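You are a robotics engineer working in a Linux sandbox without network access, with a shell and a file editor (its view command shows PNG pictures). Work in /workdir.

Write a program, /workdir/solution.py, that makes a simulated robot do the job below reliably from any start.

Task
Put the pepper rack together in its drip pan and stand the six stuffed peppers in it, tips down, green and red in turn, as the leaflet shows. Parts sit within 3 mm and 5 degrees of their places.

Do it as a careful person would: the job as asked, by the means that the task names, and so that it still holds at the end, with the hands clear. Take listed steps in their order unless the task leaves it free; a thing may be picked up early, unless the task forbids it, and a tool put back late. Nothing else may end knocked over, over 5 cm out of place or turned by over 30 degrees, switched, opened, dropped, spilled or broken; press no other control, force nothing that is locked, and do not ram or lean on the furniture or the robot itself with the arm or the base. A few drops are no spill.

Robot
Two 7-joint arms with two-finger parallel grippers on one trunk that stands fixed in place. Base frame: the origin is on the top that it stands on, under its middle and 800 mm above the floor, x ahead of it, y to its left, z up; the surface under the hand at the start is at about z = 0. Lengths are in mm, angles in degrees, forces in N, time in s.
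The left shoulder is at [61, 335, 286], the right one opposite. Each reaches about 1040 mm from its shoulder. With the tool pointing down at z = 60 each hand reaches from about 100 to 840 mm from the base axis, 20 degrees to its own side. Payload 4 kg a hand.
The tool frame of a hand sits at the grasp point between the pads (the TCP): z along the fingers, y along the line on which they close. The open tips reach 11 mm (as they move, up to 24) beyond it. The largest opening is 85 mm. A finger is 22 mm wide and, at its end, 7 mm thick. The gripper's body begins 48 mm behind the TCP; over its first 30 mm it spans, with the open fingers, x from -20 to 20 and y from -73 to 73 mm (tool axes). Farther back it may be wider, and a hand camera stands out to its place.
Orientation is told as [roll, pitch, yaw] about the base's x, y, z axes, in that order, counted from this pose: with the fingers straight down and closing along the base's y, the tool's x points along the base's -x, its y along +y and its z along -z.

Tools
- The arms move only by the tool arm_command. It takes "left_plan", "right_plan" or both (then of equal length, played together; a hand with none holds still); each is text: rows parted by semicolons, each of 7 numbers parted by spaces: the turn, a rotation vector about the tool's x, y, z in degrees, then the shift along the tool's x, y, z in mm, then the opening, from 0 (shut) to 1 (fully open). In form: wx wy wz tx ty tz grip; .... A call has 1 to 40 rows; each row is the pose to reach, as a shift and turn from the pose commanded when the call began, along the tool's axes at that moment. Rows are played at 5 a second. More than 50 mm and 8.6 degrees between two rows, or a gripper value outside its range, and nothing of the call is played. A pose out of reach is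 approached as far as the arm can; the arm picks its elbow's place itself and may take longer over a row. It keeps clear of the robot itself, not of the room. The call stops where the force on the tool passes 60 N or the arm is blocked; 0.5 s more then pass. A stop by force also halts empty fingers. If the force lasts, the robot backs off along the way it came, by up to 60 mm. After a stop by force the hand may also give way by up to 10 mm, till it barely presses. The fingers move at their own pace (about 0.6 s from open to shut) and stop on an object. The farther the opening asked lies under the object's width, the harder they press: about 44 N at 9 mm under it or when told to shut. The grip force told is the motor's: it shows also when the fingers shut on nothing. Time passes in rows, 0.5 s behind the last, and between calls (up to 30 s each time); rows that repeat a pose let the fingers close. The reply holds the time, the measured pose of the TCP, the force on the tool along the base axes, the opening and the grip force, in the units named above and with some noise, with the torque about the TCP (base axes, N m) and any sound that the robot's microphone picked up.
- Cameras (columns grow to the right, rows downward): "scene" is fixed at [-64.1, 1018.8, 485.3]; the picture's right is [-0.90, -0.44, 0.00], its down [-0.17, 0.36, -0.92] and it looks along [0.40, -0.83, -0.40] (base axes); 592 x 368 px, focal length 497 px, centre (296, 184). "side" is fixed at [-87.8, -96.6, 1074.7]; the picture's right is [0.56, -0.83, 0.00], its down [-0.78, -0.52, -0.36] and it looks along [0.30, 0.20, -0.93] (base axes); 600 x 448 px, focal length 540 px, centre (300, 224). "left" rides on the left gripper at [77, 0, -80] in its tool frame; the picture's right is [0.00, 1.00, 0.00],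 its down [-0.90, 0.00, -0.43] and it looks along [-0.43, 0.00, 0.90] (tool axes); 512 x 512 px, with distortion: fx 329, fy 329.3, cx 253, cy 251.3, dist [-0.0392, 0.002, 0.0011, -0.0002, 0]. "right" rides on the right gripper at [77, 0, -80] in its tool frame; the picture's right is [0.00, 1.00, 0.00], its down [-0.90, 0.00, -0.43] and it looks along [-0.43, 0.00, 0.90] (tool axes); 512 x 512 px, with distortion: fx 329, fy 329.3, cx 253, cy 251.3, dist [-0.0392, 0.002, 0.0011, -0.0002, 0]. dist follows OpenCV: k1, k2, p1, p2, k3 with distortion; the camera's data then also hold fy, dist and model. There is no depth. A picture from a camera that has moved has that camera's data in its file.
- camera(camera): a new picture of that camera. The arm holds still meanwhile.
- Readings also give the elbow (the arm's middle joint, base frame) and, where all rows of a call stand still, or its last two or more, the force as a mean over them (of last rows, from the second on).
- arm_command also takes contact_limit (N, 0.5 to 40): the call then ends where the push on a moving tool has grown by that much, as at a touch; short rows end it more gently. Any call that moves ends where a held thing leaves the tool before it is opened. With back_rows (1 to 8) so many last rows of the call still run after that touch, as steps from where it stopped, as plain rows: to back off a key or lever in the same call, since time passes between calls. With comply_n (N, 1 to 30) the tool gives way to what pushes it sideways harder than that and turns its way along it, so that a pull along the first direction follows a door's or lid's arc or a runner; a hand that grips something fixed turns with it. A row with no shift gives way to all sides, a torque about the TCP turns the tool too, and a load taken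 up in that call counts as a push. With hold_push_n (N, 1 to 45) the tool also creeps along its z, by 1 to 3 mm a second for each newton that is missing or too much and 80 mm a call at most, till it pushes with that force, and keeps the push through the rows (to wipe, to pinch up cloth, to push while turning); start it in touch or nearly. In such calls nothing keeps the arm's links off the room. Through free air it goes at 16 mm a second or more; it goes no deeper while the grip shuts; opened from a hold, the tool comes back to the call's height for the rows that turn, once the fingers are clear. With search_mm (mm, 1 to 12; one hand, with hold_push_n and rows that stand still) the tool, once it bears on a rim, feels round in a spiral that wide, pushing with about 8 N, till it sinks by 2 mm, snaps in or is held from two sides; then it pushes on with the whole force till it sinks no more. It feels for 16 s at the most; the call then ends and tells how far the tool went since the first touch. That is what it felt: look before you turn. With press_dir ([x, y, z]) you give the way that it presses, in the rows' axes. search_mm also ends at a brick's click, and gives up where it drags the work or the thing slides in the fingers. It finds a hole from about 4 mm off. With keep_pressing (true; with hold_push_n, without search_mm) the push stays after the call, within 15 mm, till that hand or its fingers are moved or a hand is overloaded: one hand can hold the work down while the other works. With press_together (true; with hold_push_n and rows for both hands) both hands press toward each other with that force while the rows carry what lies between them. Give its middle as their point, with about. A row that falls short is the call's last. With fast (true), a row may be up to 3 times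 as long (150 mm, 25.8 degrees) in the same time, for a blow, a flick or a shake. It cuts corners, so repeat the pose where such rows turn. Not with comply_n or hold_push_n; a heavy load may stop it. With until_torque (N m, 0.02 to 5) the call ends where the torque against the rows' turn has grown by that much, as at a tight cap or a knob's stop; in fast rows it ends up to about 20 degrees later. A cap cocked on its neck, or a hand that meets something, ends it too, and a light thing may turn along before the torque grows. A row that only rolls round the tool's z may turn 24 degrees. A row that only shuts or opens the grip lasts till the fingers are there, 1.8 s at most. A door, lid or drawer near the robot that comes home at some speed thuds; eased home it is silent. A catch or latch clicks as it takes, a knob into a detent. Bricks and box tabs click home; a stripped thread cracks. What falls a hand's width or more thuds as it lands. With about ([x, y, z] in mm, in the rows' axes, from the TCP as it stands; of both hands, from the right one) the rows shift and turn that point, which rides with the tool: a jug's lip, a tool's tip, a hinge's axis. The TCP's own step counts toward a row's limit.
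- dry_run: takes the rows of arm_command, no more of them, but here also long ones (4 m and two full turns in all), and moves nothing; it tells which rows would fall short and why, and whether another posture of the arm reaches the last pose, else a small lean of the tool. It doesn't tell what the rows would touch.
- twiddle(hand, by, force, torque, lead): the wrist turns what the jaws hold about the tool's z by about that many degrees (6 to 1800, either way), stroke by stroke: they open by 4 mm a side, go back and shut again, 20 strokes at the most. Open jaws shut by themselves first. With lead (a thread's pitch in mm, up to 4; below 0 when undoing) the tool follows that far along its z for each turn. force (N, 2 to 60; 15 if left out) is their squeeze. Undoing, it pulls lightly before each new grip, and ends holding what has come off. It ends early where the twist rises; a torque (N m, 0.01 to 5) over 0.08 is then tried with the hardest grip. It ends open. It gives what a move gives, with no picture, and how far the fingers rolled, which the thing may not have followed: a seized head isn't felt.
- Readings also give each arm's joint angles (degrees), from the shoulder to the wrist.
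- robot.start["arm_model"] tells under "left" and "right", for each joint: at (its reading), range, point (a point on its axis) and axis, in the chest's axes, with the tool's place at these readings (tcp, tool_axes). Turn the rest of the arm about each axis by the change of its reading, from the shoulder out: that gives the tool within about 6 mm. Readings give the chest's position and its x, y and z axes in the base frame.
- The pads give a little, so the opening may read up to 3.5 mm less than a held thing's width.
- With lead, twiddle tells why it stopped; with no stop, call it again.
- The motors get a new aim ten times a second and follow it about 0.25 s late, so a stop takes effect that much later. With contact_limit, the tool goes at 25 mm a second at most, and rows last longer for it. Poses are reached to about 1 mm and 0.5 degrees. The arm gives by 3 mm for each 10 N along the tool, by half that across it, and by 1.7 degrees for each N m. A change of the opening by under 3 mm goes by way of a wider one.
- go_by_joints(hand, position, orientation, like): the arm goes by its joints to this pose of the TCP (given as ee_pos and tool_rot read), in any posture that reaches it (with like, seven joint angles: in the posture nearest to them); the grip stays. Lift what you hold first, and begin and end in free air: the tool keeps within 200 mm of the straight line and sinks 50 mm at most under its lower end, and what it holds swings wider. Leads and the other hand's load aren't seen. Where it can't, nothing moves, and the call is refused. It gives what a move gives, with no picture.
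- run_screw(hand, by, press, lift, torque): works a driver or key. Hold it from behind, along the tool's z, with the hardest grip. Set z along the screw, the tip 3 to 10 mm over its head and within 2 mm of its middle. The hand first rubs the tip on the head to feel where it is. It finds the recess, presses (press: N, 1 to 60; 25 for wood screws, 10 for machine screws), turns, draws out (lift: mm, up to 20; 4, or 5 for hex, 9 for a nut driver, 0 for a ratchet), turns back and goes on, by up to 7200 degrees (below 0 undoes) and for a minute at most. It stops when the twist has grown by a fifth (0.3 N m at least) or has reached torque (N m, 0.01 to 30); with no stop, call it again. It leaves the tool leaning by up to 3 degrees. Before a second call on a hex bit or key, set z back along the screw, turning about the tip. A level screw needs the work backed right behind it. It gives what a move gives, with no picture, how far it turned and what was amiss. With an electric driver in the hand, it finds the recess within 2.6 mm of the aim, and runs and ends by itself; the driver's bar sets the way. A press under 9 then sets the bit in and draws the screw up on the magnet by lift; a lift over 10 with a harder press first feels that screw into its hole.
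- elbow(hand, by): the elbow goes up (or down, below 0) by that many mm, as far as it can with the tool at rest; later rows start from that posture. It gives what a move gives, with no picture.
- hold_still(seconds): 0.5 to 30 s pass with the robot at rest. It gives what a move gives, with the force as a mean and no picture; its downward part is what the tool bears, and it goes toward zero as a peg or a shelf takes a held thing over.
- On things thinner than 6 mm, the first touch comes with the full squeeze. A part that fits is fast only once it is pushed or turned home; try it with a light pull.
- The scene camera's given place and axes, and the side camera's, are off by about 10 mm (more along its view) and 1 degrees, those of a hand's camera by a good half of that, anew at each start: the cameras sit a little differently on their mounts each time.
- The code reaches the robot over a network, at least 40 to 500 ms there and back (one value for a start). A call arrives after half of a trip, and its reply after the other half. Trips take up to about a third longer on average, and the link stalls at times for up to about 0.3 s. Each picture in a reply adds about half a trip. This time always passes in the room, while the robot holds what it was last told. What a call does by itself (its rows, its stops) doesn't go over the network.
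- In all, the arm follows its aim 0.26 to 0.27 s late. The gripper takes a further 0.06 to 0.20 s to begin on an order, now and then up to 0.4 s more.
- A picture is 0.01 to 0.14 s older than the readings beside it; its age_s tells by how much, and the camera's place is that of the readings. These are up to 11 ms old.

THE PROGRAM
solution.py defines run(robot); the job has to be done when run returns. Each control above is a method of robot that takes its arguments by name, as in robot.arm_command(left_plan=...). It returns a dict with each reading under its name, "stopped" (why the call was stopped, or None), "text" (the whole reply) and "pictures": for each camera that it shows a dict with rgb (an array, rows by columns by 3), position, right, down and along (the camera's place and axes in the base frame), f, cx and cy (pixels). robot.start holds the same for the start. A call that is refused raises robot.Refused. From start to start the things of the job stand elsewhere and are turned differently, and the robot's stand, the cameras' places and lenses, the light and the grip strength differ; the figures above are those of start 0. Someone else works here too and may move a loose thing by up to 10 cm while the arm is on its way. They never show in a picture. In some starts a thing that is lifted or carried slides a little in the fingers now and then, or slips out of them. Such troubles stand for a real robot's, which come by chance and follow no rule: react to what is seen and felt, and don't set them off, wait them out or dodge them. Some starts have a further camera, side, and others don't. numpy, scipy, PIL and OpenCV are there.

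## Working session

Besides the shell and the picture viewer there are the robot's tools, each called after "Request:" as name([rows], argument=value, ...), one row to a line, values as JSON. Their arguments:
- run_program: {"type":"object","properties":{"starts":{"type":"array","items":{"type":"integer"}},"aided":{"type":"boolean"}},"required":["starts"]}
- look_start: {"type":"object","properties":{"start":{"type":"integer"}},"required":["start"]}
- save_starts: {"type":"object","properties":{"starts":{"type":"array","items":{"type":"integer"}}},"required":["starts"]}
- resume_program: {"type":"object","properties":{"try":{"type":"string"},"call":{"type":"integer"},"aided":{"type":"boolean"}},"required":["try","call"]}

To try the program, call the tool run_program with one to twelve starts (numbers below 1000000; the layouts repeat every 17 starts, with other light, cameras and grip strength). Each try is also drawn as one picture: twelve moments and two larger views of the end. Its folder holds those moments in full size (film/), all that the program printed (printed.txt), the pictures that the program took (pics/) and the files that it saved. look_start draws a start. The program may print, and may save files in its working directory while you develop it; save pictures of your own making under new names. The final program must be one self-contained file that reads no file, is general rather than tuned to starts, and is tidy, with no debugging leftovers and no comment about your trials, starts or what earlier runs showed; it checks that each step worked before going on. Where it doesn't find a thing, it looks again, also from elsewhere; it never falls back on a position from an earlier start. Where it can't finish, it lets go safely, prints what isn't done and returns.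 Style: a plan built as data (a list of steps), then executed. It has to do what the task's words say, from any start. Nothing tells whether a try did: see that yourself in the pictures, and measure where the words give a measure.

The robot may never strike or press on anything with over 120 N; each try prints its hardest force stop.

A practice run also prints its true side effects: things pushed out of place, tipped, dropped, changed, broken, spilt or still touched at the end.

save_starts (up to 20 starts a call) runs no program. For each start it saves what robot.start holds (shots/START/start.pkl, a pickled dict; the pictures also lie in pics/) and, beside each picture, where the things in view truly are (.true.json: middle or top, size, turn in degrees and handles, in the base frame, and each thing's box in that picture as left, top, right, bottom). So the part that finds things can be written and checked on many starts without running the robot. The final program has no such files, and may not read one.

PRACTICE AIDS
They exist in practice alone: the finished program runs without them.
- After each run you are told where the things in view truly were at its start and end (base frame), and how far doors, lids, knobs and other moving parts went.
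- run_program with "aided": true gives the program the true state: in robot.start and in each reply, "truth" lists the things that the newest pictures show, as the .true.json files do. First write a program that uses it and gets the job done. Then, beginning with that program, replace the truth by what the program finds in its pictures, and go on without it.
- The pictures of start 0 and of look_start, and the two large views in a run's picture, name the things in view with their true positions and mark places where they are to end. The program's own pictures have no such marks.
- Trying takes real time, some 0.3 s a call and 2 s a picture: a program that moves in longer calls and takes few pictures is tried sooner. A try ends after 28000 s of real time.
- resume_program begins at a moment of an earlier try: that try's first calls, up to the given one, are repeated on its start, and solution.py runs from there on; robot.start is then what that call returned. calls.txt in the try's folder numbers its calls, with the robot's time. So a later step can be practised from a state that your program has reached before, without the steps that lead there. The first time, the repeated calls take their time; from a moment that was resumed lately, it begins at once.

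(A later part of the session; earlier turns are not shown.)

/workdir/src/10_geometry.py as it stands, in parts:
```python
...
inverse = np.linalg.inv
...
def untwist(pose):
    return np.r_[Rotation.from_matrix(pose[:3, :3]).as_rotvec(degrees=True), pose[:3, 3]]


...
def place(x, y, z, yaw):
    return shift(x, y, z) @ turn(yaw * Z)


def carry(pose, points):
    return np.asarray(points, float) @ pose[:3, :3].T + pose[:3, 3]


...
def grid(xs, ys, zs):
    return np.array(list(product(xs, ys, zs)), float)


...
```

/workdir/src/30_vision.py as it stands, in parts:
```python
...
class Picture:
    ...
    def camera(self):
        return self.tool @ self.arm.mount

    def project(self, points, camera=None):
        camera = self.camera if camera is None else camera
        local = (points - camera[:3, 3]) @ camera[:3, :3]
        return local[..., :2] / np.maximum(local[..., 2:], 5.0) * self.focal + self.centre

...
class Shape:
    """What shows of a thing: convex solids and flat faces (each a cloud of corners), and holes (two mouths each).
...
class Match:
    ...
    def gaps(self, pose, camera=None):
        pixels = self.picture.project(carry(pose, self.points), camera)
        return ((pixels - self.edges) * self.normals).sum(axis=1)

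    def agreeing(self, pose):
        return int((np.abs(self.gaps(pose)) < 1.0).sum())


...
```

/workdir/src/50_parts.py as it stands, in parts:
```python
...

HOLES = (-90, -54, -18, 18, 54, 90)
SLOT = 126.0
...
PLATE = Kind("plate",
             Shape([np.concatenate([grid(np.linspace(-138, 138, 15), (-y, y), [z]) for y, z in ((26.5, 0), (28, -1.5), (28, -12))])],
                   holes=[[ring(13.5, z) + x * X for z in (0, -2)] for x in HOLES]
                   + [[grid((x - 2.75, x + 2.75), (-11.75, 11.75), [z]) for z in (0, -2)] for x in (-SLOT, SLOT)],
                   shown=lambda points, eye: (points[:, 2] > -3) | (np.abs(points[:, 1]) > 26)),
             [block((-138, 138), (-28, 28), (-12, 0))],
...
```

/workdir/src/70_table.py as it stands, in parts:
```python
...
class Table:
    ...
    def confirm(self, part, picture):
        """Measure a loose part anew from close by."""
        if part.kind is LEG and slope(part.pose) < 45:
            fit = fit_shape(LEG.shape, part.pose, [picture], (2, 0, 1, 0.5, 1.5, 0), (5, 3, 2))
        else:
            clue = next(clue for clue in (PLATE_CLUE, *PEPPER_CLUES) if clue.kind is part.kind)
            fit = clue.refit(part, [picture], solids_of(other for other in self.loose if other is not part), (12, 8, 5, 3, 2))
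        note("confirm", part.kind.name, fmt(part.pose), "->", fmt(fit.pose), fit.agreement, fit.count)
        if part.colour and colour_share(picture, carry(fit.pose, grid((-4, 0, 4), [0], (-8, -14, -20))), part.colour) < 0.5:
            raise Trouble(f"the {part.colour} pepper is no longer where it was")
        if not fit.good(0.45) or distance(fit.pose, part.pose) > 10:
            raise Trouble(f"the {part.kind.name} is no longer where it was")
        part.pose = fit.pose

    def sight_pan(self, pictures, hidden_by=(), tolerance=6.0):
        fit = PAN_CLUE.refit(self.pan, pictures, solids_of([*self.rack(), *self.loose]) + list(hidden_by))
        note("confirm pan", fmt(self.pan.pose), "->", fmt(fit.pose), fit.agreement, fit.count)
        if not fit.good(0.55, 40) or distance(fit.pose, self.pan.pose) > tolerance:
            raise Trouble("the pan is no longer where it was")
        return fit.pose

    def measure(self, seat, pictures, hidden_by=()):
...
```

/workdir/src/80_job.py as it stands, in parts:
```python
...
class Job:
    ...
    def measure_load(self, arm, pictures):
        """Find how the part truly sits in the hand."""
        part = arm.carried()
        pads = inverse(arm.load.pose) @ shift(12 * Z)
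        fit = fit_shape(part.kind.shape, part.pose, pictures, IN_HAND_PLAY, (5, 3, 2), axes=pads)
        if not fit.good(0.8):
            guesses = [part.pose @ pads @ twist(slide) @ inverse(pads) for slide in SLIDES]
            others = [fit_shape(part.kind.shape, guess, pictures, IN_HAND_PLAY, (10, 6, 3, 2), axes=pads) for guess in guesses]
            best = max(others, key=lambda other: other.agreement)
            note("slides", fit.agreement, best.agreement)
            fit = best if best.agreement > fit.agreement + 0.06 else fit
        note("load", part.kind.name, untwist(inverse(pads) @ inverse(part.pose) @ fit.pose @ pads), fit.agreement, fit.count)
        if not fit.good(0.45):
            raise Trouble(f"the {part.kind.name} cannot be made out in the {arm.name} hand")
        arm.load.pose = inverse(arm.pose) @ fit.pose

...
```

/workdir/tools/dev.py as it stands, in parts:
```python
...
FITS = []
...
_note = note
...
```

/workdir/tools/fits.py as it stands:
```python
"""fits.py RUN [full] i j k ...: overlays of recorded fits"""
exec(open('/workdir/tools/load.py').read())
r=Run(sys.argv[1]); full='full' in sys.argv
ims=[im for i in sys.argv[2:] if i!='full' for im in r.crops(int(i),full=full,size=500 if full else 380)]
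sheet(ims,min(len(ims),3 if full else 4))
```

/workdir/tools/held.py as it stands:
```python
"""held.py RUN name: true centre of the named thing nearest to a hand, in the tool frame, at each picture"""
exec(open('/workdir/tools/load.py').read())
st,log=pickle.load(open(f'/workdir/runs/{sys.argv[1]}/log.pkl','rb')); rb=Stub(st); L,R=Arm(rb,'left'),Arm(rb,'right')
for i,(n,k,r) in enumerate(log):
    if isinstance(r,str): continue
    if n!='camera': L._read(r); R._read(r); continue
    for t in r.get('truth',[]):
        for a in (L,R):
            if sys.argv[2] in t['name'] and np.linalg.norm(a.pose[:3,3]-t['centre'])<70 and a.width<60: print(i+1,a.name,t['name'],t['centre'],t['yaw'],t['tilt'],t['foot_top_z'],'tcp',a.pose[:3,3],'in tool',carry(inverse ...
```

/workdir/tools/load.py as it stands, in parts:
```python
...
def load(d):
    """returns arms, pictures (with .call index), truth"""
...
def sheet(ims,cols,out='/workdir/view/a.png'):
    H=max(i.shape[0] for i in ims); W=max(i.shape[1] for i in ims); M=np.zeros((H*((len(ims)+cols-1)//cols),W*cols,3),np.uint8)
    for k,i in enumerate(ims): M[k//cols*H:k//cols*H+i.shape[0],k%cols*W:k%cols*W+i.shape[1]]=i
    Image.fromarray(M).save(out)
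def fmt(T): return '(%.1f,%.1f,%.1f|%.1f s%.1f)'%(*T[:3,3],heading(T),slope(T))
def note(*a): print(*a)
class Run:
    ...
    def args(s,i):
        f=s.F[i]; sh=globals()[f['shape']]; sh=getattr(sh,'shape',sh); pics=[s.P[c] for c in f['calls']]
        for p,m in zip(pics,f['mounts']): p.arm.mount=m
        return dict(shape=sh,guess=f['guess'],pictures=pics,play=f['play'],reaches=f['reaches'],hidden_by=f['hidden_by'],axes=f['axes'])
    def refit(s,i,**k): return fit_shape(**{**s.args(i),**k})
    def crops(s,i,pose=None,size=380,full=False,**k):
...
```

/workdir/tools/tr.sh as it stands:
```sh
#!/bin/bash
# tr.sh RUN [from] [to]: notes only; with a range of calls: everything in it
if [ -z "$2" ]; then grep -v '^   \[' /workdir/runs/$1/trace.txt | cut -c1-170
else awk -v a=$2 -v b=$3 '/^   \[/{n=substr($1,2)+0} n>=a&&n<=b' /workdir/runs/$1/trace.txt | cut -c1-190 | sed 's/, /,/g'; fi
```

```bash
cd /workdir && python3 tools/fits.py 011_start0 full 65 85; cp view/a.png view/b.png; python3 tools/fits.py 011_start3 94 113 114 115 117 118 134; python3 tools/held.py 011_start3 pepper;  python3 tools/held.py 011_start3 plate; tools/tr.sh 011_start0 56 61
```

```text
83 right green stuffed pepper [521.0, -248.0, 115.0] -170.0 42 [75.0, 155.0] tcp [ 521.1 -257.5  122.5] in tool [ 1.31  0.07 12.03]
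84 right green stuffed pepper [521.0, -248.0, 115.0] -170.0 42 [75.0, 155.0] tcp [ 521.1 -257.5  122.5] in tool [ 1.31  0.07 12.03]
92 left green stuffed pepper [379.0, 50.0, 147.0] 163.0 1 [110.0, 184.0] tcp [378.9  49.7 189.7] in tool [ 0.23  0.44 42.7 ]
119 right green stuffed pepper [451.0, -318.0, 113.0] -171.0 42 [73.0, 153.0] tcp [ 450.9 -326.6  122.3] in tool [ 3.27 -0.18 12.24]
120 right green stuffed pepper [451.0, -318.0, 113.0] -171.0 42 [73.0, 153.0] tcp [ 450.9 -326.6  122.3] in tool [ 3.27 -0.18 12.24]
128 left green stuffed pepper [379.0, 53.0, 147.0] -158.0 2 [110.0, 184.0] tcp [377.9  51.  189.7] in tool [ 1.2  -0.74 42.74]
63 left holed rack plate [289.0, 64.0, 115.0] -10.0 2 [104.0, 126.0] tcp [293.8  63.8 127.8] in tool [ 0.4   0.65 13.65]
64 left holed rack plate [289.0, 64.0, 115.0] -10.0 2 [104.0, 126.0] tcp [293.8  63.8 127.8] in tool [ 0.4   0.65 13.65]
67 left holed rack plate [290.0, 67.0, 57.0] -10.0 1 [50.0, 64.0] tcp [294.5  65.7  70. ] in tool [ 1.01 -0.46 13.77]
68 left holed rack plate [290.0, 67.0, 57.0] -10.0 1 [50.0, 64.0] tcp [294.5  65.7  70. ] in tool [ 1.01 -0.46 13.77]
   [56] t140 left rows22 [310.2,485.0,96.4] [2.5,-12.4,-78.7] w 85.1 0.1 F [-0.4,0.2,-0.7]  
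   [57] pic left
confirm plate (310.9,481.2,27.6|102.0 s2.3) -> (310.8,480.4,26.6|101.8 s1.8) 0.83 328 #46
   [58] t142 left rows3 [309.9,484.2,81.0] [1.6,-12.6,-78.6] w 85.1 0.0 F [0.0,0.1,1.4]  
   [59] t144 left rows2 [309.9,484.2,81.1] [1.6,-12.6,-78.6] w 72.5 0.1 F [0.5,-0.4,0.1]  
   [60] t147 left rows12 feel [310.0,483.4,36.4] [1.6,-12.6,-78.6] w 72.5 0.1 F [0.4,0.2,0.1]  
   [61] t149 left rows2 [309.9,483.3,36.3] [1.5,-12.6,-78.6] w 56.1 44.3 F [-0.3,-1.1,1.7]  
```

View /workdir/view/b.png

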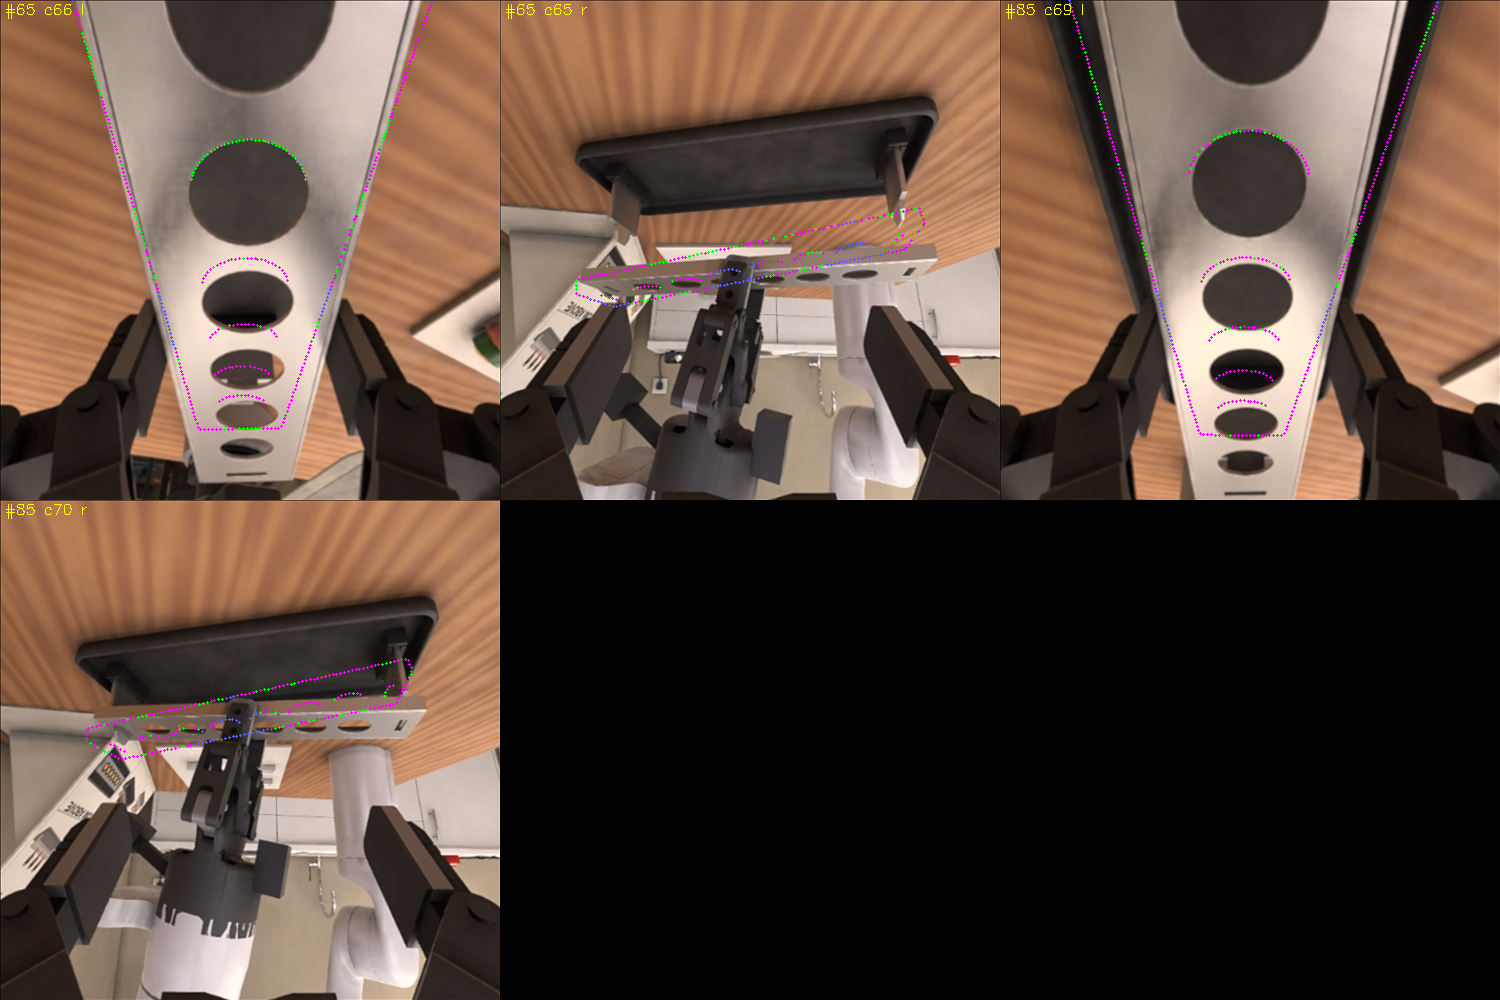

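View /workdir/view/a.png

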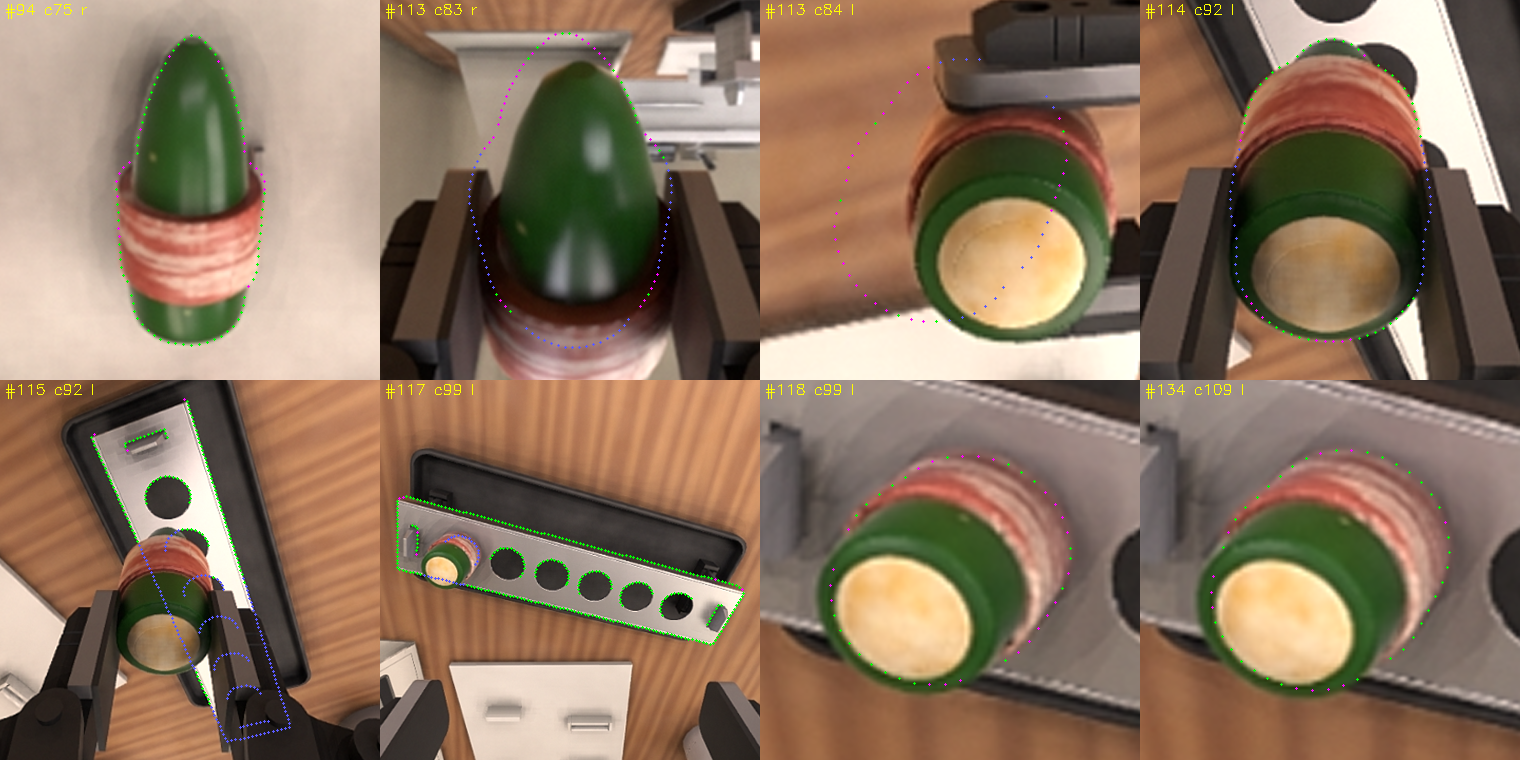

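```bash
cd /workdir && python3 - <<'E'
s=open('tools/dev.py').read()
s=s.replace("    return f\n","    f.index = len(FITS) - 1\n    return f\n")
i=s.index('def note'); j=s.index('_run =')
s=s[:i]+"def note(*a): _note(*[round(x, 2) if isinstance(x, float) else '%.2f/%d #%d' % (x.agreement, x.count, x.index) if isinstance(x, Fit) else x for x in a])\n"+s[j:]
open('tools/dev.py','w').write(s)
for f in ('src/70_table.py','src/80_job.py'):
    s=open(f).read(); s=s.replace("fit.agreement, fit.count)\n","fit)\n").replace('note("slides", fit.agreement, best.agreement)','note("slides", fit, best)'); open(f,'w').write(s)
E
cat > tools/t.py <<'E'
exec(open('tools/load.py').read())
r=Run('011_start3'); r0=Run('011_start0'); r.args(94); r.args(114); r0.args(66); r0.args(46)
def crop(p,u,v,h,k): return cv2.resize(np.clip(p.rgb[v-h:v+h,u-h:u+h],0,255).astype(np.uint8),None,fx=k,fy=k,interpolation=cv2.INTER_CUBIC)
u,v=r.P[75].project(np.array([355,-287,24.])).astype(int)
sheet([crop(r.P[75],u,v,80,3),crop(r0.P[66],130,160,80,3),crop(r0.P[66],255,430,80,3),crop(r0.P[57],200,140,80,3),crop(r0.P[65],400,260,48,5),crop(r.P[99],420,300,48,5)],3)
E
python3 tools/t.py
```

```text
(no output)
```

View /workdir/view/a.png

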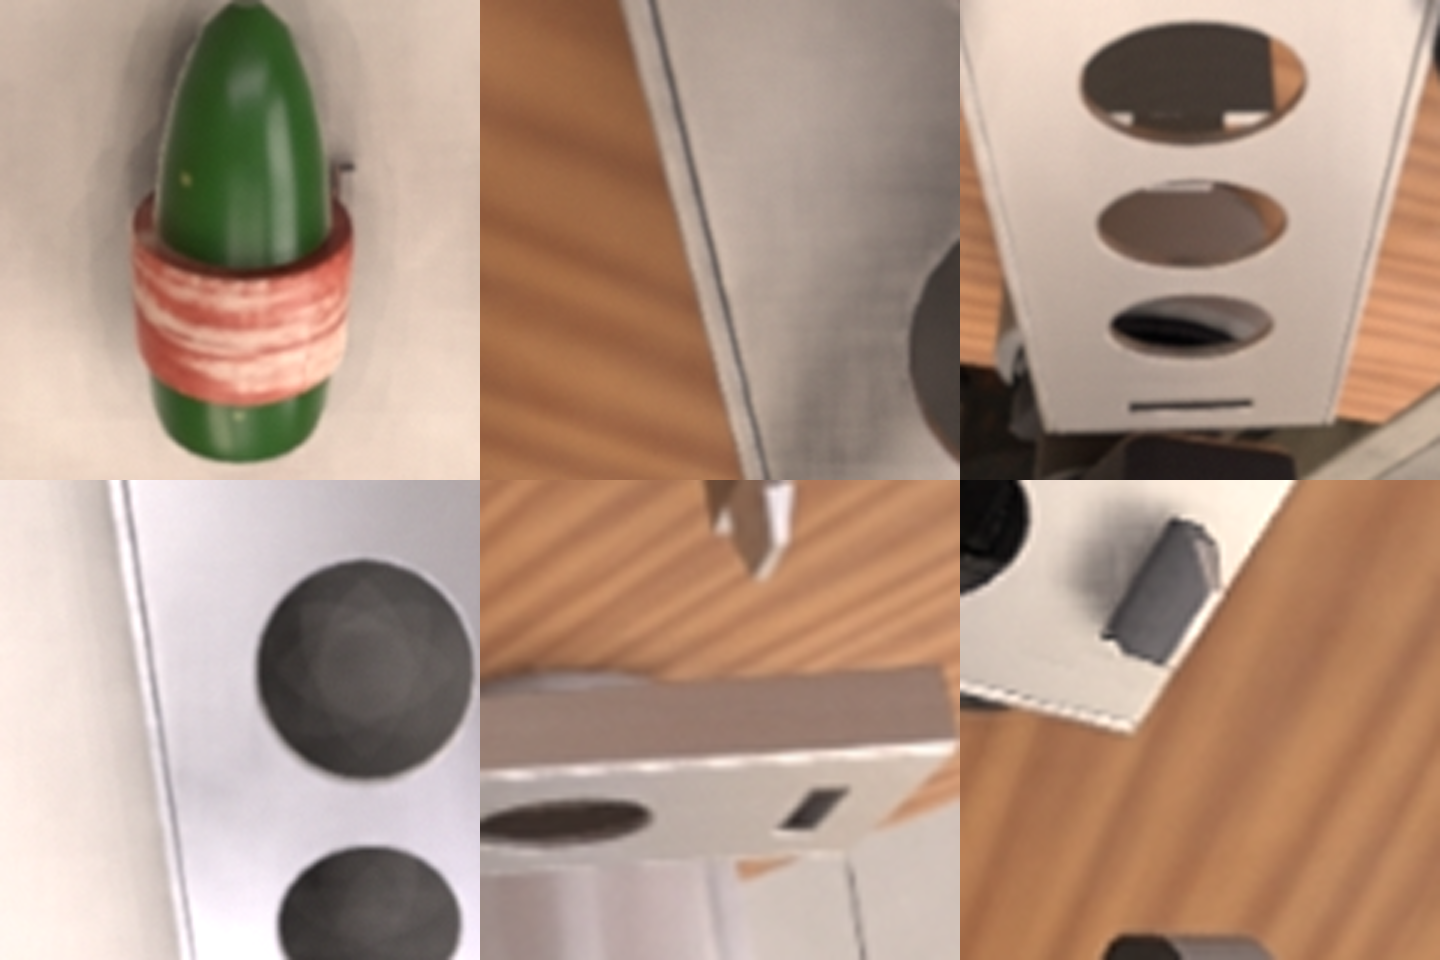

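```bash
cd /workdir && python3 - <<'E'
s=open('src/50_parts.py').read()
i=s.index('             Shape([np.concatenate([grid(np.linspace(-138'); j=s.index('                   holes=')
s=s[:i]+'''             Shape([grid(np.linspace(-138, 138, 15), (-28, 28), (-12, 0))],
'''+s[j:]
s=s.replace("shown=lambda points, eye: (points[:, 2] > -3) | (np.abs(points[:, 1]) > 26)),","shown=plain_edges),")
s=s.replace('''HOLES = (-90''','''

def plain_edges(points, eye):
    """The plate's edges, but not its open ends, nor its sides from so close that their seams mislead."""
    sides = np.abs(points[:, 1]) > 27.5
    return np.where(sides, np.linalg.norm(points - eye, axis=1) > 220, points[:, 2] > -3)


HOLES = (-90''').replace("SHINY)\n\n\n\ndef","SHINY)\n\n\ndef")
open('src/50_parts.py','w').write(s)
s=open('src/30_vision.py').read()
s=s.replace('''        return int((np.abs(self.gaps(pose)) < 1.0).sum())''','''        ranges = np.linalg.norm(carry(pose, self.points) - self.picture.camera[:3, 3], axis=1)
        return int((np.abs(self.gaps(pose)) < np.maximum(1.0, 0.6 * self.picture.focal[0] / ranges)).sum())''')
open('src/30_vision.py','w').write(s)
E
tools/tr.sh 011_start3 52 66 | grep -v rows2; cat > tools/t.py <<'E'
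exec(open('tools/load.py').read())
r=Run('011_start3'); r0=Run('011_start0')
for rr,I in ((r0,(46,47,67)),(r,(46,47,48,67))):
  for i in I:
    if rr.F[i]['shape']!='PLATE': continue
    f=rr.refit(i,reaches=(12,8,5,3,2)); print(i,rr.F[i]['calls'],fmt(rr.F[i]['guess']),fmt(f.pose),untwist(inverse(rr.F[i]['guess'])@f.pose),'%.2f/%d'%(f.agreement,f.count))
def crop(p,pt,h,k):
    u,v=p.project(np.array(pt,float)).astype(int); return cv2.resize(np.clip(p.rgb[max(v-h,0):v+h,max(u-h,0):u+h],0,255).astype(np.uint8),None,fx=k,fy=k,interpolation=cv2.INTER_CUBIC)
f=r0.refit(67,reaches=(12,8,5,3,2)); pan=place(294,104.5,0,22.55); print(untwist(inverse(pan)@f.pose), carry(inverse(pan)@f.pose,[(-126,0,-2),(126,0,-2)]))
ims=r0.crops(67,pose=f.pose,full=True,size=480)
sheet(ims+[crop(r0.P[70],(410,152,76),30,8),crop(r0.P[70],(178,56,66),30,8),crop(r0.P[69],(410,152,76),30,8)],3)
E
python3 tools/t.py
```

```text
   [52] t138 left rows7 [291.8,37.4,221.3] [0.0,-4.6,95.3] w 85.2 0.1 F [-0.2,-0.1,0.1]  
   [53] pic left
confirm pan (289.2,67.2,0.0|170.3 s0.0) -> (289.2,66.4,0.0|170.2 s0.0) 1.0 123 #42
measure plate (1.0,-1.6,0.5|-0.7 s1.2) 0.35 336 #43
measure leg (-0.4,0.1,0.6|-0.0 s0.1) 0.94 34 #44
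measure leg (-0.3,-0.0,0.3|-0.0 s0.3) 0.9 29 #45
== lay the plate over the tabs
   [54] t144 left rows12 [351.9,354.5,99.4] [-0.1,-21.7,96.4] w 85.2 0.0 F [0.0,-0.5,0.4]  
   [55] pic left
confirm plate (350.8,357.6,28.3|96.2 s0.2) -> (350.5,359.5,25.2|96.2 s2.6) 0.62 315 #46
   [56] t147 left rows3 [352.2,354.6,80.8] [1.9,-23.9,95.6] w 85.2 0.0 F [-0.6,0.1,-0.5]  
   [58] t152 left rows12 feel [350.9,352.9,34.9] [2.0,-23.9,95.6] w 72.5 0.0 F [-0.2,0.4,0.7]  
   [60] t156 left rows7 [350.9,351.8,94.8] [1.9,-23.9,95.6] w 56.0 30.7 F [0.3,0.2,-1.9]  
   [61] t160 left rows15 [293.7,63.6,127.8] [-0.1,-22.1,170.1] w 56.0 31.0 F [-0.7,-0.2,-1.7]  
   [62] t164 right rows14 [327.0,-81.6,178.3] [-0.1,-44.5,105.4] w 85.1 0.1 F [-0.2,0.2,-0.1]  
   [63] pic right
   [64] pic left
slides 0.32 0.7
load plate [-0.1  1.6 -0.3 -1.2 -0.  -2.1] 0.7 503 #65
confirm pan (289.2,66.4,0.0|170.2 s0.0) -> (288.6,66.4,0.0|170.3 s0.0) 1.0 105 #66
tips [array([-125.9,  -0.4,  76.6]),array([126.3, -0.4, 76.3])]
   [65] t168 left rows3 [295.6,65.5,96.9] [0.2,-26.7,169.9] w 56.0 30.6 F [-0.4,0.6,-2.9]  
   [66] t172 left rows15 feel [294.5,65.7,70.0] [-0.2,-23.9,170.1] w 56.0 30.7 F [0.3,-0.2,-2.2] stopped in row 15 (left hand): the force on the tool changed by as much as was asked; t
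46 [57] (310.9,481.2,27.6|102.0 s2.3) (310.4,481.0,28.0|102.0 s0.3) [ 2.52 -0.15  0.   -0.02  0.54  0.37] 0.99/161
47 [66, 65] (294.7,103.1,118.1|22.5 s0.4) (295.7,103.2,120.0|22.6 s0.9) [ 0.55 -0.48  0.11  1.01 -0.28  1.81] 0.94/322
67 [69, 70] (293.2,103.8,68.9|22.6 s0.4) (294.7,104.5,70.6|22.1 s3.4) [-0.36  3.04 -0.51  1.59  0.09  1.68] 0.92/332
46 [55] (350.8,357.6,28.3|96.2 s0.2) (350.7,358.2,28.3|96.1 s0.3) [-0.33 -0.08 -0.05  0.59 -0.03  0.03] 0.97/146
47 [64, 63] (288.2,64.8,117.8|170.1 s0.1) (288.7,64.7,120.8|169.8 s1.9) [-0.65  1.89 -0.23 -0.51 -0.02  2.96] 0.95/269
48 [64, 63] (283.9,65.6,119.9|170.1 s10.1) (283.6,65.5,121.1|169.9 s11.3) [-0.24 -1.22 -0.2   0.51  0.13  1.12] 0.33/246
67 [67, 68] (288.4,66.8,62.6|170.3 s0.3) (289.0,66.7,63.0|169.8 s1.5) [-1.33  0.23 -0.51 -0.64  0.01  0.41] 0.86/345
[-0.5   3.4  -0.47  0.61 -0.24 70.62] [[-125.28    0.8    76.08]
 [ 126.26   -1.32   61.16]]Traceback (most recent call last):
  File "/workdir/tools/t.py", line 11, in <module>
    sheet(ims+[crop(r0.P[70],(410,152,76),30,8),crop(r0.P[70],(178,56,66),30,8),crop(r0.P[69],(410,152,76),30,8)],3)
                                                                                ~~~~^^^^^^^^^^^^^^^^^^^^^^^^^^^^
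  File "/workdir/tools/t.py", line 8, in crop
    u,v=p.project(np.array(pt,float)).astype(int); return cv2.resize(np.clip(p.rgb[max(v-h,0):v+h,max(u-h,0):u+h],0,255).astype(np.uint8),None,fx=k,fy=k,interpolation=cv2.INTER_CUBIC)
                                                          ~~~~~~~~~~^^^^^^^^^^^^^^^^^^^^^^^^^^^^^^^^^^^^^^^^^^^^^^^^^^^^^^^^^^^^^^^^^^^^^^^^^^^^^^^^^^^^^^^^^^^^^^^^^^^^^^^^^^^^^^^^^^^
cv2.error: OpenCV(4.12.0) /io/opencv/modules/imgproc/src/resize.cpp:4208: error: (-215:Assertion failed) !ssize.empty() in function 'resize'
```

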